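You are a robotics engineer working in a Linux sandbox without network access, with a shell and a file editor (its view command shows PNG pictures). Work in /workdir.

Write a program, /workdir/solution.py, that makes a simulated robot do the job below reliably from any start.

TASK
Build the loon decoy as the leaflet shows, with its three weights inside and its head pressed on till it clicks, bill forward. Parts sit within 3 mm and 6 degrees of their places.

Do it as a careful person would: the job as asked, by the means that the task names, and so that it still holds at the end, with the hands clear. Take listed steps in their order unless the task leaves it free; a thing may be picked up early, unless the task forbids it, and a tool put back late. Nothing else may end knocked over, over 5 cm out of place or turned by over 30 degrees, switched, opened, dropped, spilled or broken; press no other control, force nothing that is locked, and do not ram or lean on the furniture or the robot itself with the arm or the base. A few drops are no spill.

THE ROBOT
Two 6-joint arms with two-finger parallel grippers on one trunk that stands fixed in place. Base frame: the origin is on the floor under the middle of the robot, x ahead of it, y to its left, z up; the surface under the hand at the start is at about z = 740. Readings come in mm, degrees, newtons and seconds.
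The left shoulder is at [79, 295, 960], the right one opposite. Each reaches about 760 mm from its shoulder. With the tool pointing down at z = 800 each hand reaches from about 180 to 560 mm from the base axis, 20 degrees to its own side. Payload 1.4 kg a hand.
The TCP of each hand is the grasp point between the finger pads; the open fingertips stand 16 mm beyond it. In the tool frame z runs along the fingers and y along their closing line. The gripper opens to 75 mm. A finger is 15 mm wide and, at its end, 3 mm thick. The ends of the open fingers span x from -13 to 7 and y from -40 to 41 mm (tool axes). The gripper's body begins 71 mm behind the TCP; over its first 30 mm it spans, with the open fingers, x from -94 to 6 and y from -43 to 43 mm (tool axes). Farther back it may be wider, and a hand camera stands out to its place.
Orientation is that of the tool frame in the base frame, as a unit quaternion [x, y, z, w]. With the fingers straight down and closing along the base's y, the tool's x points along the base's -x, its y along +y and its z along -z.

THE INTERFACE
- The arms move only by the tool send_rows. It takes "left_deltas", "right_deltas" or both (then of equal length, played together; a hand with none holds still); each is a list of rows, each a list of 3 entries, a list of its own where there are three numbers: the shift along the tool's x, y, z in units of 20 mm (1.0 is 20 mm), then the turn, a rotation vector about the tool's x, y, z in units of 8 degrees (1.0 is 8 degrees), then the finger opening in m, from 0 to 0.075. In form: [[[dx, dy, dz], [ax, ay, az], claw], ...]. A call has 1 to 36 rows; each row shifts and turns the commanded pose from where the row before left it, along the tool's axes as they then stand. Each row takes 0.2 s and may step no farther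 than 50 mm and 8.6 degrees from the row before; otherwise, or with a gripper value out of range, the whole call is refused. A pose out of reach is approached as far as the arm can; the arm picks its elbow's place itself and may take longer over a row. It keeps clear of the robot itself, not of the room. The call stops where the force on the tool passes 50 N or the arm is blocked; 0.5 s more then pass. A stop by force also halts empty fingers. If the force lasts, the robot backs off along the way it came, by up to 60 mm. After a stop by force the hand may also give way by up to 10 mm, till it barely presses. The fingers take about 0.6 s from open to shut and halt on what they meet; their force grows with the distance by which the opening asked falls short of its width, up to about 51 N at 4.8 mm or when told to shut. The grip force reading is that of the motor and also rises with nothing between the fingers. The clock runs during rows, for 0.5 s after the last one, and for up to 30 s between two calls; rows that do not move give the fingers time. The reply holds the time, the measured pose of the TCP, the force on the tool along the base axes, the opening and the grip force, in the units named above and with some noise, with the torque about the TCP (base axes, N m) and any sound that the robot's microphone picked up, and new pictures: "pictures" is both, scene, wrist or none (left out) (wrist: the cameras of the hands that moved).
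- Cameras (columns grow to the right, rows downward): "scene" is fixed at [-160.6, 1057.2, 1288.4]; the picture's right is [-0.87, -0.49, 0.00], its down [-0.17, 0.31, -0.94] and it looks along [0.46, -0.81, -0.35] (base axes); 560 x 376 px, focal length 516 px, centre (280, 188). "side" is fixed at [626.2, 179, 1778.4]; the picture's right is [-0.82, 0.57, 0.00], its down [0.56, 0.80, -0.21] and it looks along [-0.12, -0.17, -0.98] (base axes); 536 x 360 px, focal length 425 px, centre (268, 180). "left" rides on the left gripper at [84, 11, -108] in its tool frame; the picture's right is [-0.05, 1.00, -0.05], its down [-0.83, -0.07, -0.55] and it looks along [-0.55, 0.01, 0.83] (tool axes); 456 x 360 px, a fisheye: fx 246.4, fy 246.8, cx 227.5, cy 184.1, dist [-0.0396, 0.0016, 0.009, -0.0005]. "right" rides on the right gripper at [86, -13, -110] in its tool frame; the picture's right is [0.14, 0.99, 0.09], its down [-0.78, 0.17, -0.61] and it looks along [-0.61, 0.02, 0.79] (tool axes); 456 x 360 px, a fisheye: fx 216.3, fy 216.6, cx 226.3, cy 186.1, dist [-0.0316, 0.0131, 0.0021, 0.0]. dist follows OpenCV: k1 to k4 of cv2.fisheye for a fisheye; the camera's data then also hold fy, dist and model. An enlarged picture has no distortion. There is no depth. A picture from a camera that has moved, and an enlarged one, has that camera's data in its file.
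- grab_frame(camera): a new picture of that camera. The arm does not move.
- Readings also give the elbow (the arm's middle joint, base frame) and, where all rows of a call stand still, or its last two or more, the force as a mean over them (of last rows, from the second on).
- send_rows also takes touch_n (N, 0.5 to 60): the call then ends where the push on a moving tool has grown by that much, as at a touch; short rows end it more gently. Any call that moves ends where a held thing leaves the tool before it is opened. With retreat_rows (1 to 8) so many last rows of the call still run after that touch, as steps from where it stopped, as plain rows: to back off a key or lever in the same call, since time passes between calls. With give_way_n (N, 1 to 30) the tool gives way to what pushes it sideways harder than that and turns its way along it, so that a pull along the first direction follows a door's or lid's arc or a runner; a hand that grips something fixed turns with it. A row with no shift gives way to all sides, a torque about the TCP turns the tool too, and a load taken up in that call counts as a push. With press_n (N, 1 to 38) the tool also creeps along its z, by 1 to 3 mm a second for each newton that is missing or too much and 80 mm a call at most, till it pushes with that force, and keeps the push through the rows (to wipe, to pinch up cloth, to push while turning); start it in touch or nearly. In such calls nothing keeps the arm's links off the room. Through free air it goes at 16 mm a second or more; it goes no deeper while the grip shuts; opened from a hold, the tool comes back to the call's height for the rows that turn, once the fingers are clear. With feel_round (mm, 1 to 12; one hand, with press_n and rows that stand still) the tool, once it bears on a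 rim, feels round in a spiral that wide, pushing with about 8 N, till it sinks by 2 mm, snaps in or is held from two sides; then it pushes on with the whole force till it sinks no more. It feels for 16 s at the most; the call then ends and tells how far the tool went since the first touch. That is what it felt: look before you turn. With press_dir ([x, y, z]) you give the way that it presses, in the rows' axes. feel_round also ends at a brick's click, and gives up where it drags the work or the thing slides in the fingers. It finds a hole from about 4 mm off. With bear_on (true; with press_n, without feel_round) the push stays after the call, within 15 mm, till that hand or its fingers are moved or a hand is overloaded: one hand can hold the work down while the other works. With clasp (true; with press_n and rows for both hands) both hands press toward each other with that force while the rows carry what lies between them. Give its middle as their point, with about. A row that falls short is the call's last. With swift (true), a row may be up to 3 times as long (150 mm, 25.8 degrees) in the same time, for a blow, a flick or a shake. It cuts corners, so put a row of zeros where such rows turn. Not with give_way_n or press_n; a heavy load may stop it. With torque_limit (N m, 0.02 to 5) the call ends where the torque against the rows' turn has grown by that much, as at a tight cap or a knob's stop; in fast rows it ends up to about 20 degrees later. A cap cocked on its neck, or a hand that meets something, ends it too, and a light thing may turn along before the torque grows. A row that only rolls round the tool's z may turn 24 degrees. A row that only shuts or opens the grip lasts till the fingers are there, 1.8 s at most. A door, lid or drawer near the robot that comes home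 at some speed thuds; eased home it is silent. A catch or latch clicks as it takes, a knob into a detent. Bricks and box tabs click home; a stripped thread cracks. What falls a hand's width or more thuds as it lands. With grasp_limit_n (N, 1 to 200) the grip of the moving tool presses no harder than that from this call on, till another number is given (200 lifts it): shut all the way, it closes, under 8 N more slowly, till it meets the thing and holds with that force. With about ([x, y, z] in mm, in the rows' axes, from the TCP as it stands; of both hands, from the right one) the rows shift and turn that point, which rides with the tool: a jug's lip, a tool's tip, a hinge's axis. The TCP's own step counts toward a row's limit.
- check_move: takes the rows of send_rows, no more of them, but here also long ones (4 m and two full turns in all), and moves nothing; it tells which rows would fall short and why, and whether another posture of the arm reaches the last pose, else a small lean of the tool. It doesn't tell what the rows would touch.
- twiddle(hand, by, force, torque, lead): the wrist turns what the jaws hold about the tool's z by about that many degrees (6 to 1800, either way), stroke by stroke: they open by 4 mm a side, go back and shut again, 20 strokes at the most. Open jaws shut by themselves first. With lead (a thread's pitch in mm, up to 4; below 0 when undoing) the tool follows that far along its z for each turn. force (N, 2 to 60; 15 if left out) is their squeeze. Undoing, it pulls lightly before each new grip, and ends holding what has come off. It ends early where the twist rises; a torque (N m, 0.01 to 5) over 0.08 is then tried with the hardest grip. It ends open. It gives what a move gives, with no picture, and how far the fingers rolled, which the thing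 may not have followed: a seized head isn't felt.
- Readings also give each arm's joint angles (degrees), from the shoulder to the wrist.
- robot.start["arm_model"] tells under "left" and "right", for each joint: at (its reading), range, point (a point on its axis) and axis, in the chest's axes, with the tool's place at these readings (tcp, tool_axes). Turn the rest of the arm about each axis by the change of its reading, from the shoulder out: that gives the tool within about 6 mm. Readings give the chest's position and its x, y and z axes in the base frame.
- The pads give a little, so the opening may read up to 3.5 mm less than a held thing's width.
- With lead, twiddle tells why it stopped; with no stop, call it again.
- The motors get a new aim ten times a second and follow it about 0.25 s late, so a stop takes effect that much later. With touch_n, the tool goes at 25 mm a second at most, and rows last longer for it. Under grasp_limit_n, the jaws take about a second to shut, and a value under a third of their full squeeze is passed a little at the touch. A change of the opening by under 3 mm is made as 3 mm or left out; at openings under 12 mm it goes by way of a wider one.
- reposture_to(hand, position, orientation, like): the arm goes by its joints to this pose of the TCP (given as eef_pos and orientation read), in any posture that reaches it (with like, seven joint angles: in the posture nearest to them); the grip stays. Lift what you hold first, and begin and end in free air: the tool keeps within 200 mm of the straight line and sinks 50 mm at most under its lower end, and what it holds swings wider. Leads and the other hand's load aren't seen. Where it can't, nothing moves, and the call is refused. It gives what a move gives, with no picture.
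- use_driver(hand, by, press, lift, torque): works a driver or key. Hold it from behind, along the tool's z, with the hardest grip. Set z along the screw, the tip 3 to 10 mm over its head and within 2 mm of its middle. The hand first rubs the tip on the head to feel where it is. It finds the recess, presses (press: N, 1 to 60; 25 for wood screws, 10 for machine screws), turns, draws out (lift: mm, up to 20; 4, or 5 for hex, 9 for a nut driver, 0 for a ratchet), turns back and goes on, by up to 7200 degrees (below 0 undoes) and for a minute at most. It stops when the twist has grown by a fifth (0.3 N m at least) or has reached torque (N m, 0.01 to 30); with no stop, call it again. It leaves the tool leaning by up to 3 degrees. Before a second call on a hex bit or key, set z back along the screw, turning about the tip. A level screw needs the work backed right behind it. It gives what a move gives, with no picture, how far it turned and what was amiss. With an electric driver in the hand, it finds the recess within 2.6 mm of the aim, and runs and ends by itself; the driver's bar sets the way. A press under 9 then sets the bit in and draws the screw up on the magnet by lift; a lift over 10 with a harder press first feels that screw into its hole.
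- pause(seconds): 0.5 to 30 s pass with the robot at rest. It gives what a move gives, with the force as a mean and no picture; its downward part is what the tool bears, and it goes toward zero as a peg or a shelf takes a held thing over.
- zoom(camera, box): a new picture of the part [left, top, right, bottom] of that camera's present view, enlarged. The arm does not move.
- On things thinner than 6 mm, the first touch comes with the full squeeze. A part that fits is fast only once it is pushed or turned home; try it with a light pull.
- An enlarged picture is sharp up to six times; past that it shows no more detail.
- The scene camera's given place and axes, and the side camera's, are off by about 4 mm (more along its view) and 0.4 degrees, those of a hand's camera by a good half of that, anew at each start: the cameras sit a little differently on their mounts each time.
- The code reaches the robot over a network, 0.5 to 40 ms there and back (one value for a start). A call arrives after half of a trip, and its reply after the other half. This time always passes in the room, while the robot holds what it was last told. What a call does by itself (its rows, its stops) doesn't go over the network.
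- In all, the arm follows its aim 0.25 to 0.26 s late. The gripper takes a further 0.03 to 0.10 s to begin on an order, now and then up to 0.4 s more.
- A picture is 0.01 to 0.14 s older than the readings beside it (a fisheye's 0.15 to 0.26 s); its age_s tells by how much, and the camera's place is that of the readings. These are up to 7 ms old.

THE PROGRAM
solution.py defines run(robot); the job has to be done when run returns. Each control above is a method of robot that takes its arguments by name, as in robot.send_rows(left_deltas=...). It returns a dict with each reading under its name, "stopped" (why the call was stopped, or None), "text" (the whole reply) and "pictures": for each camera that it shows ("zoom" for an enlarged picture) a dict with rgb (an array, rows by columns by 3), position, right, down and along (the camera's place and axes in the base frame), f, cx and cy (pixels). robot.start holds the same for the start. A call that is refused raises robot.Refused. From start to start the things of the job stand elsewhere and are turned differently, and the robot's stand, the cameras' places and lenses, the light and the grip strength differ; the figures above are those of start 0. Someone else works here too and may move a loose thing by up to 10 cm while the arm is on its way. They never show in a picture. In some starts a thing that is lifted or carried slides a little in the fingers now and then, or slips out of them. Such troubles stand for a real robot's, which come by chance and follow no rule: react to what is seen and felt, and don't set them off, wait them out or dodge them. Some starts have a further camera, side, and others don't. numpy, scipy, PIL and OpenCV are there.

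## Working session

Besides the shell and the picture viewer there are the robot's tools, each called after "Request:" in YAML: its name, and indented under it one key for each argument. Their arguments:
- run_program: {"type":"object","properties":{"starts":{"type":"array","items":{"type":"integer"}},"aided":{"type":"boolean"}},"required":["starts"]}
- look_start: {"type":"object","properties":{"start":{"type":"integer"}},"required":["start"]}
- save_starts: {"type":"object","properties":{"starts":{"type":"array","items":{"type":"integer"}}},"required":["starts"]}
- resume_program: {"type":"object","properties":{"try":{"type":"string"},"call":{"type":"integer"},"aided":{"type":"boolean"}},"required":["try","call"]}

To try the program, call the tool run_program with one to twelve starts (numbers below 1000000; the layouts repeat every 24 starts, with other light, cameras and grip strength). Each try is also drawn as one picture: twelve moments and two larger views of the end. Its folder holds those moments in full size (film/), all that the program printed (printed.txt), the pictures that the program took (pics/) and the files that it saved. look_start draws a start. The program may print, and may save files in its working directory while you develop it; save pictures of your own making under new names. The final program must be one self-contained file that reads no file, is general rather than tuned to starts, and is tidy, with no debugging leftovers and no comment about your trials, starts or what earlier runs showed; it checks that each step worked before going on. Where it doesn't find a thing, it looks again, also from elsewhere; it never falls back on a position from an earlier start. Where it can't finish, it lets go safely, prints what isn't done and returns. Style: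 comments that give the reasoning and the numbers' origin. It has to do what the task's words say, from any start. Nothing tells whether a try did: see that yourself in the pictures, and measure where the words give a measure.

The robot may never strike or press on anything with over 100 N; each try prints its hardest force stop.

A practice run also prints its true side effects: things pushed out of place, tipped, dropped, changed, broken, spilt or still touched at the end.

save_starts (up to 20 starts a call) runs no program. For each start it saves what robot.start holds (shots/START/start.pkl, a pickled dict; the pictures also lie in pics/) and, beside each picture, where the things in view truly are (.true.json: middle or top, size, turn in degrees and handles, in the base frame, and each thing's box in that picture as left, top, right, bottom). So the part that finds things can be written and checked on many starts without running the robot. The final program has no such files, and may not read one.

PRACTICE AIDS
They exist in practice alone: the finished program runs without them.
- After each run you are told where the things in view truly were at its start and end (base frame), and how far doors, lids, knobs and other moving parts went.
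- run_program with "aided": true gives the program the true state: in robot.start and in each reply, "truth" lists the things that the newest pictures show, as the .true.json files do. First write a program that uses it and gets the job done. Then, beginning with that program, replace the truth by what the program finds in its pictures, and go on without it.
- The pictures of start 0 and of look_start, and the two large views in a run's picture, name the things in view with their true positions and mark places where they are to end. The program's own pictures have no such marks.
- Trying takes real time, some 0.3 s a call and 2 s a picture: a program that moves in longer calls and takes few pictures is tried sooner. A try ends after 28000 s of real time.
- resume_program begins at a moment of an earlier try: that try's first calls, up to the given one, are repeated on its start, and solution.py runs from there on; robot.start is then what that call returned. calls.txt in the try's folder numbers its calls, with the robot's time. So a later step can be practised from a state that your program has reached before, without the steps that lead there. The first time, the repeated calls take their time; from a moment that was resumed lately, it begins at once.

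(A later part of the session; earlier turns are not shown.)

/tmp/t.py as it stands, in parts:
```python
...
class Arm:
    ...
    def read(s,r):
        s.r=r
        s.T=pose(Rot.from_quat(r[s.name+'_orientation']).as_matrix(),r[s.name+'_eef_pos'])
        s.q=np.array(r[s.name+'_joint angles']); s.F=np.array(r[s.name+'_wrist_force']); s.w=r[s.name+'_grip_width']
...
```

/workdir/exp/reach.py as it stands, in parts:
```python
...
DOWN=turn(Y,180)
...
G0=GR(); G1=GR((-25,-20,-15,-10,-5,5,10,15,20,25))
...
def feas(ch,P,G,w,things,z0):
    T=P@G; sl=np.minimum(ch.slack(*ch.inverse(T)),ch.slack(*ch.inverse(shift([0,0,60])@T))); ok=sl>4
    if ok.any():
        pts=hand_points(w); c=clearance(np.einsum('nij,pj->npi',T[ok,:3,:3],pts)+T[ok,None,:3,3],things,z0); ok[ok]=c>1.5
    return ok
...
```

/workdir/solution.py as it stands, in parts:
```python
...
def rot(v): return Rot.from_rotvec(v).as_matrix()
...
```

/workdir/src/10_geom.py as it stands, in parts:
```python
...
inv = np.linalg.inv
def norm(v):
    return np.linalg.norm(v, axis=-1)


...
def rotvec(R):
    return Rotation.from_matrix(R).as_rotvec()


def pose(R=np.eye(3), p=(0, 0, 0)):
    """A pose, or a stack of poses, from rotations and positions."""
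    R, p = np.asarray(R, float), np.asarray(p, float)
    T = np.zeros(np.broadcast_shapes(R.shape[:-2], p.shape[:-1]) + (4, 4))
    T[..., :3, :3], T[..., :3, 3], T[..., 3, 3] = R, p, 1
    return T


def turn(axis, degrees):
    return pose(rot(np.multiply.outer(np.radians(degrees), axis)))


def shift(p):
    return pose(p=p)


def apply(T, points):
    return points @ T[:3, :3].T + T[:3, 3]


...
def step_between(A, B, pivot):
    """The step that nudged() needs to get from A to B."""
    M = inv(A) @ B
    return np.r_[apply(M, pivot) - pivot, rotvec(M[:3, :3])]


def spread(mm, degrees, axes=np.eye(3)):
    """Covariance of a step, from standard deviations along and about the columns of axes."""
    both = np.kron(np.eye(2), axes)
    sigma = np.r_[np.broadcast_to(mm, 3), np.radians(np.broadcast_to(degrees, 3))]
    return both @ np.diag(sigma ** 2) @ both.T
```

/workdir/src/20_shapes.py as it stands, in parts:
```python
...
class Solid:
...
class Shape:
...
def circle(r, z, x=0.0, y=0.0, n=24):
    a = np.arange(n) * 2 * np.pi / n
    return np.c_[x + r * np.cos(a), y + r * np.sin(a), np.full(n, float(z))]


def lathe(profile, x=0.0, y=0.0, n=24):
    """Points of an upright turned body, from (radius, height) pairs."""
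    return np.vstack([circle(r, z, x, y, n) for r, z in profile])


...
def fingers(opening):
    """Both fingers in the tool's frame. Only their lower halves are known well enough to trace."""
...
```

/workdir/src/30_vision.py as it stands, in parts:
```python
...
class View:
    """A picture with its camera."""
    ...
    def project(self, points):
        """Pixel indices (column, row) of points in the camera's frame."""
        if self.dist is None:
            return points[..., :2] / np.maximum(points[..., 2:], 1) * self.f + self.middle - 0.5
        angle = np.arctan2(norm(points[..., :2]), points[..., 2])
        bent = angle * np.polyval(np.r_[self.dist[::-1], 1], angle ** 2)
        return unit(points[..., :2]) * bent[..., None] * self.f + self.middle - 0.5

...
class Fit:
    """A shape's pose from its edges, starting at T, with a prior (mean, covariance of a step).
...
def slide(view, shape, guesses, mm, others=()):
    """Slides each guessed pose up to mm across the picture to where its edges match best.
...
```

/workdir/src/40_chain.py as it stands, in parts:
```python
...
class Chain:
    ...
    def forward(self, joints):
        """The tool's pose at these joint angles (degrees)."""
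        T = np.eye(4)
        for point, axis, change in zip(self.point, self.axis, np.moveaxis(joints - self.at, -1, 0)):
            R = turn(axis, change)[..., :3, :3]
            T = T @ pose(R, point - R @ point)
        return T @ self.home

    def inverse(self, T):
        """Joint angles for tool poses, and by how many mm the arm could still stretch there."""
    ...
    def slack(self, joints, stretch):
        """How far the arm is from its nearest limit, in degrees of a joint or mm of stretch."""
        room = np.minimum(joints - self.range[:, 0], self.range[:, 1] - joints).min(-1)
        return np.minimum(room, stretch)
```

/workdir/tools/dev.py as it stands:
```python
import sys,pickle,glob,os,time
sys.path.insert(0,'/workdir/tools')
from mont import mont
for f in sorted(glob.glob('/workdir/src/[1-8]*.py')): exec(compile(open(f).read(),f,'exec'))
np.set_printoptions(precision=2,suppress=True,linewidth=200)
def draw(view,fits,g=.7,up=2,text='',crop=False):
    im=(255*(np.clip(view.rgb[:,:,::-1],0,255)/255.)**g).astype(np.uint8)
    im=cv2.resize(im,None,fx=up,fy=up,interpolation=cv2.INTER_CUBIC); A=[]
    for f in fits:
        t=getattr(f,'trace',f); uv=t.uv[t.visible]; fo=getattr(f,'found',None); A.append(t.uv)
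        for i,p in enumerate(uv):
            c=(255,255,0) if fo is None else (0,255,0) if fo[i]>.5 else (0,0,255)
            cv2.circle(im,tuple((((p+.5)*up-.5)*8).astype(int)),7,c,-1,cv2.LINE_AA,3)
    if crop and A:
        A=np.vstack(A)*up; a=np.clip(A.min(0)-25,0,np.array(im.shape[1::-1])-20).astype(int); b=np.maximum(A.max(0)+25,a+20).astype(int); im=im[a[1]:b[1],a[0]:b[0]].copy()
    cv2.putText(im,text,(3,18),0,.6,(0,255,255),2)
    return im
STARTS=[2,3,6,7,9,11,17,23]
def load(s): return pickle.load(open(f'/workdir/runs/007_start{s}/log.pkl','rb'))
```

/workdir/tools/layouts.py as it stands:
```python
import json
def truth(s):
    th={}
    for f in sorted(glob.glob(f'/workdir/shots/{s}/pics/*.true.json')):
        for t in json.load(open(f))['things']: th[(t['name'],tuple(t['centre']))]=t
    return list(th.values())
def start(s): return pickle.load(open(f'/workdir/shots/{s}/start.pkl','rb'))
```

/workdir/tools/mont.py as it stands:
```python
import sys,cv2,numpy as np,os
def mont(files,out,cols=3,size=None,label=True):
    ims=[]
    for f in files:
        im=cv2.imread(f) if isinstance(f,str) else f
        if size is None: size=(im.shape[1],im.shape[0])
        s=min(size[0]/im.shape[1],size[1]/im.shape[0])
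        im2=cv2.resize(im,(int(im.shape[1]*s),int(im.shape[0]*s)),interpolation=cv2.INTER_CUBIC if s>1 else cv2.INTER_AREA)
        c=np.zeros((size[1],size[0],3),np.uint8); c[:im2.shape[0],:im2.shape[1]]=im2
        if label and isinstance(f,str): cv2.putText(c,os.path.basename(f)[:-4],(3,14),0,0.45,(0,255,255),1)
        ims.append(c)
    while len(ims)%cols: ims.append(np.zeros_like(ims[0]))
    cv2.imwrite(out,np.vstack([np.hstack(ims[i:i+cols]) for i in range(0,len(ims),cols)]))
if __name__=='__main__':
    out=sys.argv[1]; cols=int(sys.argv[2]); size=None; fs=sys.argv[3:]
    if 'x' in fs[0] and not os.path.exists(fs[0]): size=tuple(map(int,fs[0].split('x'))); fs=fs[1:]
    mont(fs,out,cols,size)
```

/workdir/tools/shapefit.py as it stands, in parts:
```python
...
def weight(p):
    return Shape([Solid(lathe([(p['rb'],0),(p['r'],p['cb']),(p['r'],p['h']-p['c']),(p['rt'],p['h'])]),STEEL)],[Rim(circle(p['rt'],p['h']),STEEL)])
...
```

```bash
cd /workdir && cat > exp/reach2.py <<'EOF'
src=open('/workdir/exp/reach.py').read().split("if __name__")[0]; exec(src)
def rough(xs,psis,tips):
    x,flip,psi,tilt,tip,roll=np.array(list(itertools.product(range(len(xs)),(0,180),psis,range(0,56,9),tips,(-20,-10,0,10,20))),float).T
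    xy=np.array(xs)[x.astype(int)]; t=np.radians(tilt); a=np.radians(abs(psi))
    w=np.minimum(75,5*np.ceil((xy[:,2]/np.cos(a)+30*np.tan(a)+10+abs(roll)*.3)/5))
    z=tip+6*np.cos(t)+7*np.abs(np.sin(t))+(w/2+2)*np.abs(np.sin(np.radians(roll)))
    return shift(np.c_[xy[:,:2],z])@turn(Z,flip+psi)@turn(X,roll)@turn(Y,-tilt)@DOWN@shift([0,0,-10]),np.c_[xy[:,0],flip,psi,tilt,roll,z,w],xy
R=dict(wing=rough([(-60,-2,28),(-40,0,32),(-10,0,32),(20,-2,29),(45,-4,24),(62,-7,18)],range(-60,61,10),(3,)),tail=rough([(-25,0,39),(0,0,39),(20,0,30)],range(-40,41,10),(3,8)),back=rough([(-45,0,41),(0,0,41),(45,0,41)],range(-40,41,10),(15,24)))
top=dict(wing=21,tail=21,back=40)
for s in range(24):
    st=start(s); chs=[Chain(st,k) for k in('left','right')]; tr=truth(s); z0=tr[0]['foot_top_z'][0]; W=[]
    for t in tr:
        n=t['name'].split()[-1]; T=shift([*t['centre'][:2],z0])@turn(Z,t['yaw'])
        if n=='head': T=shift([*t['centre'][:2],z0+19])@turn(Z,t['yaw'])@turn(X,90)@shift([31,0,-35])
        if n=='rung': sh=Shape([Solid(lathe([(9.5,0),(9.5,60)]),DARK)])
        elif n in G0 or n=='hull': sh=SHAPES[n+'+'*(n=='wing')]
        else: continue
        W.append([n,sh,T])
    for n in R:
        for w in [w for w in W if w[0]==n]:
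            o=[(a[1],a[2]) for a in W if a is not w and (n=='wing' or a[0] not in('wing','weight'))]; wd,(G,par)=G0[n]
            if any(feas(c,w[2],G,wd+14,o,z0).any() for c in chs): continue
            G,par,xy=R[n]; ok=np.zeros(len(G),bool)
            for op in np.unique(par[:,6]):
                m=(par[:,6]==op)&(par[:,5]<top[n])
                if m.any(): ok[m]=np.any([feas(c,w[2],G[m],op,o+[(w[1],w[2])],z0) for c in chs],0)
            cost=np.abs(par[:,2])+1.5*np.abs(par[:,4])+.1*np.abs(par[:,0])+.1*par[:,3]+1e3*~ok
            print(s,n,ok.sum(),par[cost.argmin()].round(),'noroll',par[(cost+1e3*(par[:,4]!=0)).argmin()].round() if (ok&(par[:,4]==0)).any() else None)
c=chs[0]
for name,f in dict(cam_under=lambda t:turn(Y,-t)@DOWN,side=lambda t:turn(Y,-t)@turn(Z,90)@DOWN,diag=lambda t:turn(Y,-t)@turn(Z,45)@DOWN).items():
    print(name,[(t,int(max(r for r in range(450,800,2) if c.inverse(shift([60+r,300,752])@f(t)@shift([0,0,-10]))[1]>4))) for t in (0,20,30,40,50,60,70)])
EOF
time python3 exp/reach2.py
```

```text
1 tail 409 [  0.   0. -10.  45.   0.  12.  55.] noroll [  0.   0. -10.  45.   0.  12.  55.]
2 tail 7 [ 20. 180. -10.  36.   0.  17.  50.] noroll [ 20. 180. -10.  36.   0.  17.  50.]
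3 tail 0 [ 0.  0.  0.  0.  0.  9. 50.] noroll None
4 wing 573 [-10.   0.  10.  45.   0.  12.  50.] noroll [-10.   0.  10.  45.   0.  12.  50.]
5 wing 422 [-10.   0.  10.  36.   0.  12.  50.] noroll [-10.   0.  10.  36.   0.  12.  50.]
6 back 122 [-45.   0.   0.  54.   0.  24.  55.] noroll [-45.   0.   0.  54.   0.  24.  55.]
7 wing 85 [ 62. 180.   0.  27.   0.  12.  30.] noroll [ 62. 180.   0.  27.   0.  12.  30.]
7 back 97 [ 0.  0.  0.  0. 20. 32. 60.] noroll [ 45. 180. -40.  54.   0.  24.  75.]
9 back 718 [ 0.  0.  0.  0. 10. 26. 55.] noroll [45.  0. 10. 45.  0. 24. 60.]
10 back 448 [ 0.  0. 10. 54.  0. 24. 60.] noroll [ 0.  0. 10. 54.  0. 24. 60.]
12 wing 20 [62.  0. 10. 45. 20. 20. 40.] noroll [-40.   0.  50.  45.   0.  12.  75.]
12 tail 10 [ 20. 180. -30.  45.   0.  12.  65.] noroll [ 20. 180. -30.  45.   0.  12.  65.]
14 back 245 [ 0.  0.  0.  0. 20. 32. 60.] noroll [  0. 180. -30.  45.   0.  24.  75.]
16 back 196 [  0. 180.  20.  54.   0.  24.  65.] noroll [  0. 180.  20.  54.   0.  24.  65.]
18 tail 12 [ 20.   0. -40.  45.   0.  17.  75.] noroll [ 20.   0. -40.  45.   0.  17.  75.]
20 back 212 [-45.   0. -10.  54.   0.  24.  60.] noroll [-45.   0. -10.  54.   0.  24.  60.]
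21 tail 2 [ 20. 180.   0.  45. -10.  16.  45.] noroll None
22 back 556 [ 45. 180.   0.  54.   0.  24.  55.] noroll [ 45. 180.   0.  54.   0.  24.  55.]
23 wing 0 [-10.   0.   0.   0.   0.   9.  45.] noroll None
23 tail 33 [ 20. 180.   0.  45.   0.  12.  40.] noroll [ 20. 180.   0.  45.   0.  12.  40.]
cam_under [(0, 486), (20, 574), (30, 618), (40, 658), (50, 694), (60, 724), (70, 746)]
side [(0, 528), (20, 614), (30, 654), (40, 690), (50, 720), (60, 740), (70, 750)]
diag [(0, 498), (20, 586), (30, 628), (40, 668), (50, 702), (60, 728), (70, 746)]
real	0m5.249s
user	0m7.900s
sys	0m0.176s
```

```bash
cd /workdir
cat src/10_geom.py src/40_chain.py > solution.py; cat >> solution.py <<'EOF'
import pickle
def run(robot):
    s=robot.start; c=Chain(s,'right'); log=[]
    rd=lambda r:pose(Rotation.from_quat(r['right_orientation']).as_matrix(),r['right_eef_pos'])
    aim=c.inverse(rd(s))[0]
    def go(qs,tag,**kw):
        nonlocal aim
        T=c.forward(np.vstack([aim,qs])); M=inv(T[:-1])@T[1:]
        rows=[[(m[:3,3]/20).tolist(),(np.degrees(rotvec(m[:3,:3]))/8).tolist(),0.0] for m in M]
        r=robot.send_rows(right_deltas=rows,**kw); aim=np.array(qs[-1])
        log.append((tag,aim,c.inverse(rd(r))[0],np.array(r['right_joint angles'])[[0,1,3,4,5,6]],rd(r)[:3,3]-T[-1][:3,3],r['right_wrist_force'],r['stopped'],r['text']))
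        return r
    for P in ([450,-100,860],[380,-380,860]):
        q=c.inverse(shift(P)@turn(Y,170))[0]
        go(np.linspace(aim,q,15)[1:],'go')
        for sg in (1,-1,1):
            for i in range(8): go([aim+sg*.2],'step')
        go([aim]*10,'wait')
        for amp,rep in ((1,1),(1,2),(-1,2),(.6,2)):
            go([q+3],'off')
            go([q+amp*a for a in (-1,.75,-.55,.4,-.25,.1,0) for _ in range(rep)],f'dither{amp},{rep}')
    pickle.dump(log,open('log.pkl','wb'))
EOF
```

```text
(no output)
```

Request:
run_program:
  starts: [2,3]

```text
start 2: the program crashed; ended at 24 s after 28 calls; force stops 0; side effects: none; picture: runs/008_start2/film.png
truly, at the start (base frame, mm): decoy hull middle [506.0, -66.0, 770.0], turned -71.0 degrees; decoy wing middle [487.0, 207.0, 744.0], turned -81.0 degrees; decoy wing middle [346.0, 190.0, 744.0], turned -109.0 degrees; ballast weight middle [334.0, -357.0, 745.0], turned 9.0 degrees; ballast weight middle [316.0, -90.0, 745.0], turned 4.0 degrees; ballast weight middle [642.0, -205.0, 745.0], turned -109.0 degrees; decoy back middle [591.0, 188.0, 754.0], turned 125.0 degrees; decoy tail middle [623.0, -12.0, 744.0], turned -114.0 degrees; striped collar middle [344.0, -182.0, 740.0], turned -23.0 degrees; decoy head middle [580.0, -402.0, 745.0], turned 149.0 degrees; reel rung middle [371.0, 360.0, 762.0], turned -80.0 degrees; reel rung middle [432.0, 364.0, 762.0], turned -31.0 degrees; reel rung middle [377.0, 481.0, 762.0], turned -98.0 degrees; reel knob middle [549.0, 399.0, 742.0], turned -46.0 degrees
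truly, at the end (base frame, mm): decoy hull middle [506.0, -66.0, 770.0], turned -71.0 degrees; decoy wing middle [487.0, 207.0, 744.0], turned -81.0 degrees; decoy wing middle [346.0, 190.0, 744.0], turned -109.0 degrees; ballast weight middle [334.0, -357.0, 745.0], turned 9.0 degrees; ballast weight middle [316.0, -90.0, 745.0], turned 4.0 degrees; ballast weight middle [642.0, -205.0, 745.0], turned -109.0 degrees; decoy back middle [591.0, 188.0, 754.0], turned 125.0 degrees; decoy tail middle [623.0, -12.0, 744.0], turned -114.0 degrees; striped collar middle [344.0, -182.0, 740.0], turned -23.0 degrees; decoy head middle [580.0, -402.0, 745.0], turned 149.0 degrees; reel rung middle [371.0, 360.0, 762.0], turned -80.0 degrees; reel rung middle [432.0, 364.0, 762.0], turned -31.0 degrees; decoy leaflet middle [792.0, 2.0, 864.0], turned -85.0 degrees; reel rung middle [377.0, 481.0, 762.0], turned -98.0 degrees; reel knob middle [549.0, 399.0, 742.0], turned -46.0 degrees
Traceback (most recent call last):
  File "solution.py", line 166, in run
    go([q+amp*a for a in (-1,.75,-.55,.4,-.25,.1,0) for _ in range(rep)],f'dither{amp},{rep}')
    ~~^^^^^^^^^^^^^^^^^^^^^^^^^^^^^^^^^^^^^^^^^^^^^^^^^^^^^^^^^^^^^^^^^^^^^^^^^^^^^^^^^^^^^^^^
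  File "solution.py", line 155, in go
    r=robot.send_rows(right_deltas=rows,**kw); aim=np.array(qs[-1])
Refused: row 1 steps farther than a row can; nothing moved

start 3: the program crashed; ended at 25 s after 28 calls; force stops 0; side effects: none; picture: runs/008_start3/film.png
truly, at the start (base frame, mm): decoy hull middle [507.0, -28.0, 775.0], turned -76.0 degrees; decoy wing middle [506.0, 272.0, 748.0], turned -81.0 degrees; decoy wing middle [344.0, 127.0, 748.0], turned -68.0 degrees; ballast weight middle [327.0, -53.0, 750.0], turned -71.0 degrees; ballast weight middle [389.0, -337.0, 750.0], turned -48.0 degrees; ballast weight middle [419.0, -265.0, 750.0], turned -39.0 degrees; decoy back middle [567.0, 332.0, 759.0], turned -92.0 degrees; decoy tail middle [647.0, 45.0, 748.0], turned -122.0 degrees; striped collar middle [405.0, -131.0, 744.0], turned 30.0 degrees; decoy head middle [521.0, -294.0, 749.0], turned 45.0 degrees; reel rung middle [426.0, 365.0, 766.0], turned -130.0 degrees; reel rung middle [362.0, 410.0, 766.0], turned -140.0 degrees; reel rung middle [415.0, 417.0, 766.0], turned -114.0 degrees
truly, at the end (base frame, mm): decoy hull middle [507.0, -28.0, 775.0], turned -76.0 degrees; decoy wing middle [506.0, 272.0, 748.0], turned -81.0 degrees; decoy wing middle [344.0, 127.0, 748.0], turned -68.0 degrees; ballast weight middle [327.0, -53.0, 750.0], turned -71.0 degrees; ballast weight middle [389.0, -337.0, 750.0], turned -48.0 degrees; ballast weight middle [419.0, -265.0, 750.0], turned -39.0 degrees; decoy back middle [567.0, 332.0, 759.0], turned -92.0 degrees; decoy tail middle [647.0, 45.0, 748.0], turned -122.0 degrees; striped collar middle [405.0, -131.0, 744.0], turned 30.0 degrees; decoy head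 middle [521.0, -294.0, 749.0], turned 45.0 degrees; decoy leaflet middle [817.0, -12.0, 869.0], turned -85.0 degrees; reel rung middle [426.0, 365.0, 766.0], turned -130.0 degrees; reel rung middle [362.0, 410.0, 766.0], turned -140.0 degrees; reel rung middle [415.0, 417.0, 766.0], turned -114.0 degrees
Traceback (most recent call last):
  File "solution.py", line 166, in run
    go([q+amp*a for a in (-1,.75,-.55,.4,-.25,.1,0) for _ in range(rep)],f'dither{amp},{rep}')
    ~~^^^^^^^^^^^^^^^^^^^^^^^^^^^^^^^^^^^^^^^^^^^^^^^^^^^^^^^^^^^^^^^^^^^^^^^^^^^^^^^^^^^^^^^^
  File "solution.py", line 155, in go
    r=robot.send_rows(right_deltas=rows,**kw); aim=np.array(qs[-1])
Refused: row 1 steps farther than a row can; nothing moved
```

```bash
cd /workdir && sed -i "s/go(\[q+3\],'off')/go([q+.7,q+1.5],'off')/; s/for amp,rep in .*/for amp,rep in ((.8,1),(.8,2),(-.8,2),(.5,2)):/" solution.py
```

```text
(no output)
```

Request:
run_program:
  starts: [2,3]
  aided: true

```text
start 2: the program ran to its end; ended at 79 s after 68 calls; force stops 0; side effects: none; picture: runs/009_start2/film.png
truly, at the start (base frame, mm): decoy hull middle [506.0, -66.0, 770.0], turned -71.0 degrees; decoy wing middle [487.0, 207.0, 744.0], turned -81.0 degrees; decoy wing middle [346.0, 190.0, 744.0], turned -109.0 degrees; ballast weight middle [334.0, -357.0, 745.0], turned 9.0 degrees; ballast weight middle [316.0, -90.0, 745.0], turned 4.0 degrees; ballast weight middle [642.0, -205.0, 745.0], turned -109.0 degrees; decoy back middle [591.0, 188.0, 754.0], turned 125.0 degrees; decoy tail middle [623.0, -12.0, 744.0], turned -114.0 degrees; striped collar middle [344.0, -182.0, 740.0], turned -23.0 degrees; decoy head middle [580.0, -402.0, 745.0], turned 149.0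 degrees; reel rung middle [371.0, 360.0, 762.0], turned -80.0 degrees; reel rung middle [432.0, 364.0, 762.0], turned -31.0 degrees; reel rung middle [377.0, 481.0, 762.0], turned -98.0 degrees; reel knob middle [549.0, 399.0, 742.0], turned -46.0 degrees
truly, at the end (base frame, mm): decoy hull middle [506.0, -66.0, 770.0], turned -71.0 degrees; decoy wing middle [487.0, 207.0, 744.0], turned -81.0 degrees; decoy wing middle [346.0, 190.0, 744.0], turned -109.0 degrees; ballast weight middle [334.0, -357.0, 745.0], turned 9.0 degrees; ballast weight middle [316.0, -90.0, 745.0], turned 4.0 degrees; ballast weight middle [642.0, -205.0, 745.0], turned -109.0 degrees; decoy back middle [591.0, 188.0, 754.0], turned 125.0 degrees; decoy tail middle [623.0, -12.0, 744.0], turned -114.0 degrees; striped collar middle [344.0, -182.0, 740.0], turned -23.0 degrees; decoy head middle [580.0, -402.0, 745.0], turned 149.0 degrees; reel rung middle [371.0, 360.0, 762.0], turned -80.0 degrees; reel rung middle [432.0, 364.0, 762.0], turned -31.0 degrees; reel rung middle [377.0, 481.0, 762.0], turned -98.0 degrees; reel knob middle [549.0, 399.0, 742.0], turned -46.0 degrees

start 3: the program ran to its end; ended at 80 s after 68 calls; force stops 0; side effects: none; picture: runs/009_start3/film.png
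truly, at the start (base frame, mm): decoy hull middle [507.0, -28.0, 775.0], turned -76.0 degrees; decoy wing middle [506.0, 272.0, 748.0], turned -81.0 degrees; decoy wing middle [344.0, 127.0, 748.0], turned -68.0 degrees; ballast weight middle [327.0, -53.0, 750.0], turned -71.0 degrees; ballast weight middle [389.0, -337.0, 750.0], turned -48.0 degrees; ballast weight middle [419.0, -265.0, 750.0], turned -39.0 degrees; decoy back middle [567.0, 332.0, 759.0], turned -92.0 degrees; decoy tail middle [647.0, 45.0, 748.0], turned -122.0 degrees; striped collar middle [405.0, -131.0, 744.0], turned 30.0 degrees; decoy head middle [521.0, -294.0, 749.0], turned 45.0 degrees; reel rung middle [426.0, 365.0, 766.0], turned -130.0 degrees; reel rung middle [362.0, 410.0, 766.0], turned -140.0 degrees; reel rung middle [415.0, 417.0, 766.0], turned -114.0 degrees
truly, at the end (base frame, mm): decoy hull middle [507.0, -28.0, 775.0], turned -76.0 degrees; decoy wing middle [506.0, 272.0, 748.0], turned -81.0 degrees; decoy wing middle [344.0, 127.0, 748.0], turned -68.0 degrees; ballast weight middle [327.0, -53.0, 750.0], turned -71.0 degrees; ballast weight middle [389.0, -337.0, 750.0], turned -48.0 degrees; ballast weight middle [419.0, -265.0, 750.0], turned -39.0 degrees; decoy back middle [567.0, 332.0, 759.0], turned -92.0 degrees; decoy tail middle [647.0, 45.0, 748.0], turned -122.0 degrees; striped collar middle [405.0, -131.0, 744.0], turned 30.0 degrees; decoy head middle [521.0, -294.0, 749.0], turned 45.0 degrees; reel rung middle [426.0, 365.0, 766.0], turned -130.0 degrees; reel rung middle [362.0, 410.0, 766.0], turned -140.0 degrees; reel rung middle [415.0, 417.0, 766.0], turned -114.0 degrees
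```

```bash
cd /workdir && python3 - <<'EOF'
import pickle,numpy as np
np.set_printoptions(precision=2,suppress=True,linewidth=200)
for s,sl in((2,slice(0,68)),(3,slice(0,20))):
    L=pickle.load(open(f'runs/009_start{s}/log.pkl','rb'))
    for i,l in enumerate(L[sl]):
        if l[0]!='off' and not(34<i<58 and i%4!=2): print(l[0],l[1]-l[2],l[4],l[5])
print(L[3][7])
EOF
```

```text
go [ 0.13  0.28 -0.32  0.03  0.52 -0.14] [-1.19  0.09  0.7 ] [-2.4, -1.4, 0.2]
step [ 0.08  0.3  -0.32  0.24  0.23 -0.05] [-0.14 -0.    0.82] [-4.4, -2.1, -0.2]
step [ 0.07 -0.    0.08 -0.04  0.16  0.15] [ 0.22 -0.07  0.31] [-3.6, -1.2, -0.1]
step [ 0.12  0.35 -0.49  0.4   0.4   0.3 ] [-0.31 -0.11  0.47] [1.7, -0.3, 1.0]
step [ 0.03 -0.09  0.22 -0.07  0.29 -0.03] [0.36 0.86 0.31] [-2.5, -1.4, -1.0]
step [ 0.09  0.21 -0.26  0.29  0.44  0.24] [-0.06  0.46  0.42] [1.9, 0.2, -0.7]
step [0.09 0.1  0.04 0.02 0.33 0.35] [0.33 0.18 0.91] [-1.1, -2.2, -0.2]
step [-0.06  0.2  -0.16  0.12  0.14  0.18] [-0.38  0.62  0.76] [-2.7, -2.6, 0.5]
step [ 0.06  0.31 -0.3   0.32  0.28  0.05] [0.12 0.48 0.89] [-3.6, -1.6, 0.1]
step [-0.11 -0.28  0.47 -0.41 -0.07 -0.11] [-0.08  0.72 -0.04] [-2.9, -1.1, 0.1]
step [-0.   -0.39  0.43 -0.48 -0.05 -0.22] [-0.37 -0.22 -0.89] [0.0, -0.1, -1.3]
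step [-0.14 -0.07 -0.26  0.06 -0.26 -0.43] [-1.26 -0.04 -1.58] [2.9, 1.5, 0.9]
step [ 0.01  0.03 -0.31  0.19 -0.01  0.08] [-0.64 -0.54 -1.09] [3.2, 1.9, -1.4]
step [ 0.   -0.26  0.23 -0.19 -0.06 -0.27] [-0.01 -0.01 -0.93] [4.4, 2.0, -0.4]
step [-0.05 -0.45  0.61 -0.46 -0.24 -0.3 ] [ 0.52  0.13 -0.69] [3.1, 1.9, 0.4]
step [ 0.08 -0.22  0.09 -0.14  0.06 -0.29] [-0.24 -0.4  -1.18] [3.1, 2.2, -0.1]
step [ 0.03  0.04  0.09 -0.1  -0.16 -0.19] [ 0.41 -0.41  0.7 ] [-3.9, -0.9, -0.4]
step [ 0.04  0.12  0.2  -0.2   0.03  0.04] [ 0.46 -0.1   1.72] [0.5, -0.3, 0.5]
step [-0.03  0.3  -0.32  0.19 -0.06  0.08] [-0.28 -0.17  0.81] [3.0, 0.7, 0.6]
step [-0.05  0.26 -0.32  0.26  0.01  0.04] [-0.31  0.29  0.47] [-3.8, -2.0, -0.5]
step [ 0.    0.2  -0.25  0.26  0.1   0.19] [0.06 0.16 0.41] [3.1, 1.2, 0.8]
step [-0.02  0.4  -0.53  0.42  0.27  0.15] [-0.66  0.56  0.62] [-3.6, -1.8, -0.6]
step [-0.01  0.23 -0.16  0.23  0.11  0.15] [0.33 0.48 0.91] [-2.6, -2.5, -0.1]
step [-0.08 -0.04  0.17 -0.15  0.08 -0.18] [-0.18  0.92  0.46] [-2.9, -0.7, -1.1]
step [ 0.12  0.32 -0.22  0.24  0.29  0.11] [0.42 0.08 1.29] [2.0, 0.7, 0.2]
wait [ 0.07  0.3  -0.22  0.19  0.18  0.06] [0.22 0.08 1.19] [0.7, -0.3, 0.5]
dither0.8,1 [ 0.11  0.28 -0.5   0.26  0.11 -0.13] [-0.69 -0.81 -0.1 ] [1.1, 0.4, 0.4]
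dither0.8,2 [ 0.05 -0.01  0.13 -0.29 -0.06 -0.18] [-0.29 -0.61  0.5 ] [-2.3, -0.3, 0.1]
dither-0.8,2 [ 0.12 -0.08 -0.01 -0.08 -0.04 -0.  ] [ 0.01 -1.11 -0.6 ] [-0.7, -0.4, -0.8]
dither0.5,2 [ 0.12 -0.03 -0.09 -0.2   0.17 -0.02] [-0.99 -1.01 -0.6 ] [1.6, 0.1, -0.6]
go [ 0.04 -0.3   0.2  -0.42 -0.39 -0.37] [-1.4 -0.8 -0.8] [3.0, -0.2, -0.8]
step [-0.04  0.26 -0.14  0.32 -0.02  0.05] [ 0.99 -0.07  0.78] [-0.9, 0.1, 0.1]
step [ 0.28  0.22  0.11 -0.02  0.53  0.42] [ 1.02 -0.51  1.47] [-0.3, -0.5, 1.4]
step [ 0.14 -0.22  0.02 -0.3   0.   -0.21] [-1.71 -0.27 -1.02] [-0.5, 0.3, -1.3]
step [ 0.07 -0.23  0.18 -0.27 -0.19 -0.02] [-0.7 -0.8 -0.5] [3.8, -0.7, -0.4]
step [ 0.21  0.12  0.14 -0.11  0.19  0.29] [ 0.49 -0.97  1.18] [-0.4, -0.1, 0.9]
step [ 0.32  0.3  -0.06  0.19  0.55  0.23] [ 0.92 -0.51  1.17] [0.7, -0.5, 0.2]
wait [ 0.14  0.24 -0.2   0.09  0.24  0.18] [-0.38 -0.11  0.47] [0.9, -1.1, -0.3]
dither0.8,1 [ 0.02 -0.07  0.27 -0.33 -0.04 -0.09] [ 0.1 -0.2  0.7] [-1.0, 1.1, 0.7]
dither0.8,2 [ 0.02 -0.11  0.12 -0.01 -0.09  0.26] [ 0.4 -0.7 -0.1] [-3.2, 1.2, 0.1]
dither-0.8,2 [-0.01 -0.12  0.1   0.13  0.02 -0.01] [ 0.9 -0.1 -0.3] [-2.3, 0.5, -0.3]
dither0.5,2 [-0.01 -0.17 -0.07  0.19  0.13  0.21] [ 0.2  0.2 -1.2] [1.4, -0.3, 0.8]
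go [ 0.   -0.16  0.14 -0.11  0.3  -0.14] [-0.4   0.89 -0.5 ] [-4.6, -2.3, -0.4]
step [ 0.07 -0.01  0.17  0.15  0.44  0.04] [1.06 1.3  0.72] [-0.6, -0.8, 1.1]
step [ 0.09 -0.12  0.38 -0.08  0.48  0.28] [1.02 1.04 0.81] [-2.1, -1.7, -0.1]
step [-0.05 -0.23  0.32 -0.04  0.22  0.13] [ 0.49  1.3  -0.33] [3.5, 1.6, 0.3]
step [ 0.05 -0.06  0.28 -0.04  0.52  0.33] [0.56 1.27 0.81] [1.8, 0.5, -0.3]
step [-0.06  0.11 -0.25  0.32  0.33  0.09] [-0.45  1.27 -0.28] [-1.7, -1.4, -1.6]
step [ 0.03  0.31 -0.43  0.58  0.42  0.3 ] [0.23 0.99 0.4 ] [0.8, 1.4, 0.6]
step [-0.02  0.07  0.   -0.07  0.34 -0.02] [-0.68  0.94  0.56] [-3.7, -1.5, 0.0]
step [ 0.14  0.4  -0.42  0.53  0.6   0.24] [0.32 0.8  0.99] [-0.3, -0.2, 1.4]
step [-0.06  0.11 -0.16  0.09  0.19  0.06] [-0.68  0.74  0.16] [-3.8, -1.6, -0.8]
step [-0.02 -0.23  0.11 -0.1   0.1  -0.11] [-0.47  0.29 -1.2 ] [-1.5, -1.4, -0.8]
step [-0.08 -0.13  0.01 -0.13  0.   -0.27] [-0.95  0.37 -0.88] [-2.3, -1.1, -0.1]
step [-0.07 -0.12 -0.17  0.09  0.03 -0.01] [-0.94  0.17 -1.59] [1.5, 0.1, 1.2]
step [-0.09 -0.17 -0.05  0.03 -0.22 -0.35] [-0.41  0.1  -1.43] [3.9, 1.5, -0.3]
step [-0.09 -0.27  0.13 -0.1  -0.13 -0.11] [-0.38  0.24 -1.39] [2.6, 1.5, 0.0]
step [ 0.08 -0.56  0.59 -0.44  0.02 -0.17] [ 0.46 -0.3  -1.58] [-0.9, 0.3, -1.3]
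step [-0.15 -0.22  0.08 -0.04 -0.32 -0.13] [-0.2   0.19 -1.3 ] [1.0, 0.2, -1.1]
step [-0.06  0.12 -0.15  0.25 -0.02  0.17] [0.26 0.4  0.22] [-2.9, -1.7, 0.0]
step [0.02 0.14 0.14 0.11 0.11 0.24] [1.22 0.64 1.61] [2.6, 1.2, 0.6]
step [ 0.01  0.1   0.16 -0.01  0.12  0.1 ] [0.79 0.6  1.37] [-4.4, -2.8, -1.3]
time_s: 5.8
left_eef_pos: [260.9, 79.1, 1023.0]
left_orientation: [0.003, 1.0, -0.004, -0.001]
left_wrist_force: [-0.3, -0.6, -0.3]
left_ft_torque: [0.02, -0.01, 0.0]
left_grip_width: 75.1
left_grasp_force: 0.1
left_joint angles: [41.9, 13.3, 0.0, 79.8, 86.6, 89.6, 41.6]
left_elbow: [120.0, 245.9, 1216.9]
right_eef_pos: [443.1, -98.8, 852.8]
right_orientation: [-0.002, 0.997, -0.009, 0.075]
right_wrist_force: [3.5, 1.6, 0.3]
right_ft_torque: [0.05, 0.03, -0.01]
right_grip_width: 0.0
right_grasp_force: 41.0
right_joint angles: [27.0, 41.9, 0.0, 75.5, 55.4, 94.8, 26.5]
right_elbow: [235.1, -211.0, 1157.1]
right joints allow a turn about the tool's z of: [90.0, -150.0]
chest position: [0.1, -0.0, 960.1]
chest axes: [[1.0, 0.0, 0.0], [0.0, 1.0, 0.0], [0.0, 0.0, 1.0]]
```

```bash
cd /workdir
cat > /tmp/a.py <<'EOF'
exec(open('/workdir/tools/dev.py').read())
D=pickle.load(open('/workdir/exp/armerr.pkl','rb')); i=0; R={}
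for s in STARTS:
    for w in load(s)['wrist']:
        n=w['t']['name'].split()[-1]
        if n=='head': continue
        d=D[i]; i+=1
        if n=='wing' or d['sup']<.8: continue
        sh=SHAPES[n]; v=View(w['full']); f=Fit(v,sh,d['P'],(d['P'],spread(10,1)),reaches=(4,2,2))
        a,b=apply(f.pose,sh.centre),apply(d['P'],sh.centre)
        R.setdefault(n,[]).append(np.r_[v.project(a)-v.project(b),norm(a)-norm(b),norm(b),f.support])
for n in R: print(n,len(R[n]),np.median(R[n],0),np.std(R[n],0))
print({k:v for k,v in w['full'].items() if k!='rgb'})
EOF
python3 /tmp/a.py
```

```text
Traceback (most recent call last):
  File "/tmp/a.py", line 2, in <module>
    D=pickle.load(open('/workdir/exp/armerr.pkl','rb')); i=0; R={}
ModuleNotFoundError: No module named 'old'
```

```bash
cd /workdir && PYTHONPATH=exp python3 /tmp/a.py
```

```text
Traceback (most recent call last):
  File "/tmp/a.py", line 1, in <module>
    exec(open('/workdir/tools/dev.py').read())
    ~~~~^^^^^^^^^^^^^^^^^^^^^^^^^^^^^^^^^^^^^^
  File "<string>", line 3, in <module>
  File "/workdir/tools/mont.py", line 1, in <module>
    import sys,cv2,numpy as np,os
ModuleNotFoundError: No module named 'cv2'
```

```bash
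cd /workdir && echo "PP=$PYTHONPATH" && sed -i '1a sys.path.insert(0,"/workdir/exp")' /tmp/a.py && python3 /tmp/a.py; ls src
```

```text
hull 51 [ -0.44  -0.45   0.67 210.8    0.88] [0.19 0.14 0.3  4.29 0.04]
weight 24 [ -0.16  -0.22   1.29 211.64   0.77] [0.21 0.16 2.68 6.18 0.07]
tail 5 [ -0.25  -0.22   0.62 213.67   0.96] [0.24 0.13 2.35 4.18 0.04]
collar 8 [ -0.18  -0.19  -0.04 211.59   0.94] [0.08 0.05 0.53 4.78 0.01]
back 7 [ -0.26  -0.32   0.78 211.49   0.97] [0.09 0.12 0.35 5.8  0.04]
{'position': array([585.8, 158.5, 896.8]), 'right': array([0.9 , 0.14, 0.41]), 'down': array([-0.28, -0.54,  0.79]), 'along': array([ 0.33, -0.83, -0.45]), 'f': 218.1, 'cx': 223.6, 'cy': 177.1, 'fy': 218.4, 'dist': array([-0.01, -0.  ,  0.01,  0.  ]), 'model': 'fisheye', 'age_s': 0.186}
10_geom.py
20_shapes.py
30_vision.py
40_chain.py
```

```bash
cd /workdir && python3 - <<'EOF'
p='src/30_vision.py'; s=open(p).read()
s=s.replace("np.maximum(points[..., 2:], 1) * self.f + self.middle - 0.5","np.maximum(points[..., 2:], 1) * self.f + self.middle")
open(p,'w').write(s)
EOF
cat > src/50_arm.py <<'EOF'
# ---------------------------------------------------------------------------
# What is known: one Kalman filter holds the arms' errors, the table's height and the places of
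# the things. Every look at a thing that lies flat on the table thus also calibrates the arm.
# ---------------------------------------------------------------------------
class Estimate:
    def __init__(self):
        self.x, self.covariance = np.zeros(0), np.zeros((0, 0))

    def add(self, values, sigmas):
        """Takes on new unknowns and returns their slots."""
        slots = len(self.x) + np.arange(len(sigmas))
        self.x = np.pad(self.x, (0, len(slots)))
        self.covariance = np.pad(self.covariance, (0, len(slots)))
        self.reset(slots, values, sigmas)
        return slots

    def reset(self, slots, values, sigmas):
        self.x[slots] = values
        self.covariance[slots] = self.covariance[:, slots] = 0
        self.covariance[slots, slots] = np.square(sigmas)

    def slopes(self, predict, slots, pivot):
        """How the pose that predict() gives changes with each unknown."""
        mean, H = predict(), np.zeros((6, len(self.x)))
        for slot in slots:
            self.x[slot] += 0.01
            H[:, slot] = step_between(mean, predict(), pivot) / 0.01
            self.x[slot] -= 0.01
        return H

    def update(self, H, prior, step, weight):
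        """Takes in a fit that ended a step away from its prior, with the picture's weight."""
        link = self.covariance @ H.T
        self.x += link @ np.linalg.solve(prior, step)
        self.covariance -= link @ weight @ inv(np.eye(6) + prior @ weight) @ link.T
        self.covariance = (self.covariance + self.covariance.T) / 2


class Setback(Exception):
    """A step didn't work; it can be tried again after a new look."""


class Arm:
    """One arm with its hand. It takes true poses and turns them into what its motors read."""

    def __init__(self, robot, side, estimate):
        self.robot, self.side, self.estimate = robot, side, estimate
        self.chain = Chain(robot.start, side)
        # Unknown: each joint's offset (degrees), the hand's shift at the start, the camera's shift.
        self.slots = estimate.add(0, [0.7, 0.7, 1.2, 3, 2, 2] + [3, 3, 5] + [2.5, 2.5, 3])
        self.read(robot.start)
        self.opening, self.load = 75.0, None
        self.mount = inv(self.reading) @ View(robot.start["pictures"][side]).pose

    def read(self, reply):
        self.reply = reply
        self.reading = pose(Rotation.from_quat(reply[self.side + "_orientation"]).as_matrix(),
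                            reply[self.side + "_eef_pos"])
        self.joints = self.chain.inverse(self.reading)[0]
        self.width = reply[self.side + "_grip_width"]

    def errors(self):
        offsets, moved, camera = np.split(self.estimate.x[self.slots], [6, 9])
        swung = self.chain.forward(self.chain.at + offsets) - self.chain.home
        return offsets, moved - swung[:3, 3], camera

    @property
    def pose(self):
        offsets, moved, _ = self.errors()
        return shift(moved) @ self.chain.forward(self.joints + offsets)

    @property
    def camera(self):
        """The camera's pose in the tool's frame."""
        return shift(self.estimate.x[self.slots[9:]]) @ self.mount

    def solve(self, T):
        """The joint readings that give true tool poses T, and their slack."""
        offsets, moved, _ = self.errors()
        joints, stretch = self.chain.inverse(shift(-moved) @ T)
        return joints - offsets, self.chain.slack(joints - offsets, stretch)

    def follow(self, path, rest=0, **options):
        """Goes through a list of joint readings, then rests some rows. True unless it was stopped.

        Rows add to the commanded pose and the path starts at the measured one, so each move also
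        makes up for the way by which the soft joints had fallen short.
        """
        poses = self.chain.forward(np.vstack([self.joints, *path]))
        rows = []
        for step in inv(poses[:-1]) @ poses[1:]:
            swing = rotvec(step[:3, :3])
            count = int(max(norm(step[:3, 3]) / 45, np.degrees(norm(swing)) / 8)) + 1
            rows += [[(step[:3, 3] @ rot(swing * k / count) / count / 20).tolist(),
                      (np.degrees(swing) / count / 8).tolist()] for k in range(count)]
        rows = [row + [self.opening / 1000] for row in rows + [[[0, 0, 0], [0, 0, 0]]] * rest]
        for first in range(0, len(rows), 36):
            self.read(self.robot.send_rows(**{self.side + "_deltas": rows[first:first + 36]},
                                           **options))
            if self.reply["stopped"]:
                return False
        return True

    def move(self, T, pace=20, rest=0, **options):
        """Goes straight to T, at pace mm a row."""
        here = self.pose
        way, swing = T[:3, 3] - here[:3, 3], rotvec(here[:3, :3].T @ T[:3, :3])
        count = int(max(norm(way), 200 * norm(swing)) / pace) + 1
        share = np.arange(1, count + 1)[:, None] / count
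        line = pose(here[:3, :3] @ rot(share * swing), here[:3, 3] + share * way)
        return self.follow(self.solve(line)[0], rest, **options)

    def settle(self, T, mm=0.6):
        """Closes in on T. The joints stick, so about half a mm is the best that they do."""
        for _ in range(6):
            if norm((T - self.pose)[:3, 3]) < mm:
                break
            if not self.move(T):
                raise Setback("the arm was stopped: " + self.reply["stopped"])

    def grip(self, opening):
        """Sets the opening. The fingers may start 0.5 s late, and then need 0.6 s."""
        self.opening = float(np.clip(opening, 0, 75))
        self.follow([], rest=3)


EOF
cat > exp/e1.py <<'EOF'
# physics probe, aided
import pickle
np.set_printoptions(precision=2,suppress=True,linewidth=200)
DOWN=turn(Y,180)
SEATS={'wing+':[14.9,39.5,41],'wing-':[14.9,-39.5,41],'tail':[110.2,0,41],'back':[2,0,41],'collar':[-95,0,41],'head':[-95,0,57]}
LOG=open('log.txt','w')
def log(*a): print(*a,file=LOG,flush=True)
class Thing:
    def __init__(s,est,table,kind,xyyaw,rest=np.eye(4)):
        s.est,s.table,s.kind,s.rest,s.carrier=est,table,kind,rest,None; s.slots=est.add(xyyaw,[2,2,2])
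    @property
    def shape(s): return SHAPES[s.kind]
    @property
    def pose(s):
        if s.carrier: return s.carrier.pose@s.rest
        x,y,a=s.est.x[s.slots]; return shift([x,y,s.est.x[s.table[0]]])@turn(Z,a)@s.rest
N=[0]
def save(view,fits,tag):
    im=(255*(np.clip(view.rgb[:,:,::-1],0,255)/255.)**.7).astype(np.uint8); im=cv2.resize(im,None,fx=3,fy=3,interpolation=cv2.INTER_CUBIC)
    for f in fits:
        for p,o in zip(f.trace.uv[f.trace.visible],f.found): cv2.circle(im,tuple((((p+.5)*3-.5)*8).astype(int)),8,(0,255,0) if o>.5 else (0,0,255),-1,cv2.LINE_AA,3)
    cv2.imwrite(f'k{N[0]:03d}_{tag}.jpg',im); N[0]+=1
def run(robot):
    est=Estimate(); A=[Arm(robot,k,est) for k in('left','right')]
    for a in A: a.follow(np.linspace(a.joints,[-75,0,100,70,90,0],25)[1:])
    tr={}
    for c in('scene','side'):
        for t in robot.grab_frame(camera=c)['truth']: tr[t['name'],tuple(t['centre'])]=t
    tr=list(tr.values()); table=est.add(tr[0]['foot_top_z'][0],[1]); W=[]
    for t in tr:
        n=t['name'].split()[-1]; n+='+'*(n=='wing')
        if n in SHAPES and n!='head': W.append(Thing(est,table,n,[*t['centre'][:2],t['yaw']],shift([-2.3*(n=='tail'),0,0])))
    hull=[t for t in W if t.kind=='hull'][0]
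    def snap(a): a.follow([],rest=1,pictures='wrist'); p=a.reply['pictures']; return View(p[a.side] if a.side in p else robot.grab_frame(camera=a.side)['pictures'][a.side])
    def others(a,t):
        C=inv(a.pose@a.camera); return [(o.shape,C@o.pose) for o in W if o is not t]+[(fingers(round(a.width)),inv(a.camera))]*(t is not None)
    def see(a,v,t,search=0):
        pred=lambda:inv(a.pose@a.camera)@t.pose; T=pred(); o=others(a,t)
        H=est.slopes(pred,np.r_[a.slots,t.slots,table],t.shape.centre); S=H@est.covariance@H.T+spread(1.3,.6)
        if t.carrier is a: S=spread(3,3)
        G=slide(v,t.shape,[T@turn(Z,d) for d in(-4,0,4)],search,o)[0][1] if search else T
        f=Fit(v,t.shape,G,(T,S),o,reaches=(6,4,2,2)); st=step_between(T,f.pose,t.shape.centre)
        log('  see',t.kind,f'sup {f.support:.2f} shown {f.shown:.2f}',st[:3],np.degrees(st[3:])); f.upd=lambda:est.update(H,S,st,f.weight)
        return f
    def tips(a,v):
        sh=fingers(round(a.width,1)); pred=lambda:inv(a.camera); T=pred(); H=est.slopes(pred,a.slots[9:],sh.centre); S=H@est.covariance@H.T+spread(.4,.2)
        f=Fit(v,sh,T,(T,S),others(a,None),reaches=(10,6,4,2)); est.update(H,S,step_between(T,f.pose,sh.centre),f.weight); log('tips',f.support,f.shown,est.x[a.slots]); return f
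    def truth(name):
        r=robot.zoom(camera='scene',box=box_); cv2.imwrite(f'k{N[0]:03d}_scene.jpg',r['pictures']['zoom']['rgb'][:,:,::-1]); N[0]+=1
        h=[t for t in r['truth'] if 'hull' in t['name']]
        if not h: return
        h=h[0]; Hh=shift([*h['centre'][:2],h['foot_top_z'][0]])@turn(Z,h['yaw'])
        for t in r['truth']:
            if name[:4] in t['name']: log('TRUTH',t['name'],apply(inv(Hh),np.r_[t['centre'][:2],t['foot_top_z'][0]]),t['yaw']-h['yaw'],t.get('tilt'))
    sv=View(robot.start['pictures']['scene']); u=sv.project(apply(inv(sv.pose),hull.pose[:3,3]+[0,0,70])); box_=[float(x) for x in np.r_[u-[66,44],u+[66,44]]]
    GR={'wing':(-15,9,32),'weight':(0,22.5,22),'tail':(-2,11,38.7),'back':(0,32,41.4),'collar':(0,10,45)}
    wells=list(WELLS)
    for kind in GR:
      for t in [t for t in W if t.kind.startswith(kind)]:
        x,z,w=GR[kind]; seat=shift([wells.pop(),0,41-WELL_DEPTH]) if kind=='weight' else shift(SEATS[t.kind]); best=(1e9,)
        for a in A:
            for tilt in range(0,46,5):
                for yaw in (range(0,360,15) if kind in('weight','collar') else (0,180)):
                    for yaw2 in ((0,180) if kind in('weight','back','collar') else (yaw,)):
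                        g=lambda y:shift([x,0,z+(tilt>10)*1.5])@turn(Z,y)@turn(Y,-tilt)@DOWN@shift([0,0,-10])
                        sl=a.solve(np.array([t.pose@g(yaw),hull.pose@seat@g(yaw2),shift([0,0,70])@t.pose@g(yaw)]))[1].min()
                        c=tilt-min(sl,30)*.3
                        if sl>6 and c<best[0]: best=(c,a,g(yaw),yaw2-yaw,tilt)
        if best[0]>1e8: log('skip',kind); continue
        _,a,G,dy,tilt=best; log('=====',kind,a.side,tilt)
        def travel(T):
            up=lambda T:shift([0,0,max(0,est.x[table[0]]+140-T[2,3])])@T
            a.move(up(a.pose)); q=a.solve(up(T))[0]; a.follow(np.linspace(a.joints,q,int(abs(q-a.joints).max()/4)+2)[1:]); a.move(T)
        a.opening=w+20.; travel(shift([0,0,70])@t.pose@G); v=snap(a); ft=tips(a,v); f=see(a,v,t,25)
        if kind=='wing':
            t.kind='wing-'; f2=see(a,v,t,25)
            if f2.support>f.support: f=f2
            else: t.kind='wing+'
            seat=shift(SEATS[t.kind])
        f.upd(); save(v,[f,ft],'pre'); T=a.pose@a.camera@f.pose@G
        a.settle(shift([0,0,32])@T,1.5); v=snap(a); f=see(a,v,t); f.upd(); T=a.pose@a.camera@f.pose@G
        a.settle(shift([0,0,28])@T); a.move(T,8); a.settle(T,1); a.grip(0); log('width',a.width,a.reply[a.side+'_grasp_force'])
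        t.carrier,t.rest=a,inv(G); ok=a.move(shift([0,0,70])@a.pose); log(ok,a.reply['stopped'],a.width); v=snap(a); f=see(a,v,t); t.rest=a.camera@f.pose; save(v,[f],'held')
        seat=seat@turn(Z,dy); top={'collar':36,'weight':14,'back':25}.get(kind,18)
        travel(shift([0,0,top+35])@hull.pose@seat@inv(t.rest))
        for k in range(3):
            v=snap(a); f=see(a,v,t); t.rest=a.camera@f.pose; fh=see(a,v,hull,25*(k==0)); fh.upd(); save(v,[f,fh],'hover')
            S=a.pose@a.camera@fh.pose@seat; T=S@inv(t.rest); M=inv(S)@t.pose; log(' rel',M[:3,3],np.degrees(rotvec(M[:3,:3])))
            a.settle(S@shift([0,0,top+(10 if k==0 else 4)])@inv(t.rest))
        ok=a.move(S@shift([0,0,-2])@inv(t.rest),3,touch_n=12); M=inv(S)@t.pose; log(' DOWN',ok,a.reply['stopped'],M[:3,3],a.reply[a.side+'_wrist_force'],[l for l in a.reply['text'].split('\n') if not l.startswith(('left','right','chest'))])
        truth(kind)
        a.grip(w+7); a.move(shift([0,0,60])@a.pose,10); t.carrier,t.rest=hull,seat
        v=snap(a); fh=see(a,v,hull); f=see(a,v,t); save(v,[f,fh],'after'); M=inv(fh.pose@seat)@f.pose; log(' after',M[:3,3],np.degrees(rotvec(M[:3,:3])))
        a.move(shift([0,0,60])@a.pose); a.follow(np.linspace(a.joints,[-75,0,100,70,90,0],25)[1:]); truth(kind)
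EOF
cat src/[1-5]*.py exp/e1.py > solution.py
```

```text
(no output)
```

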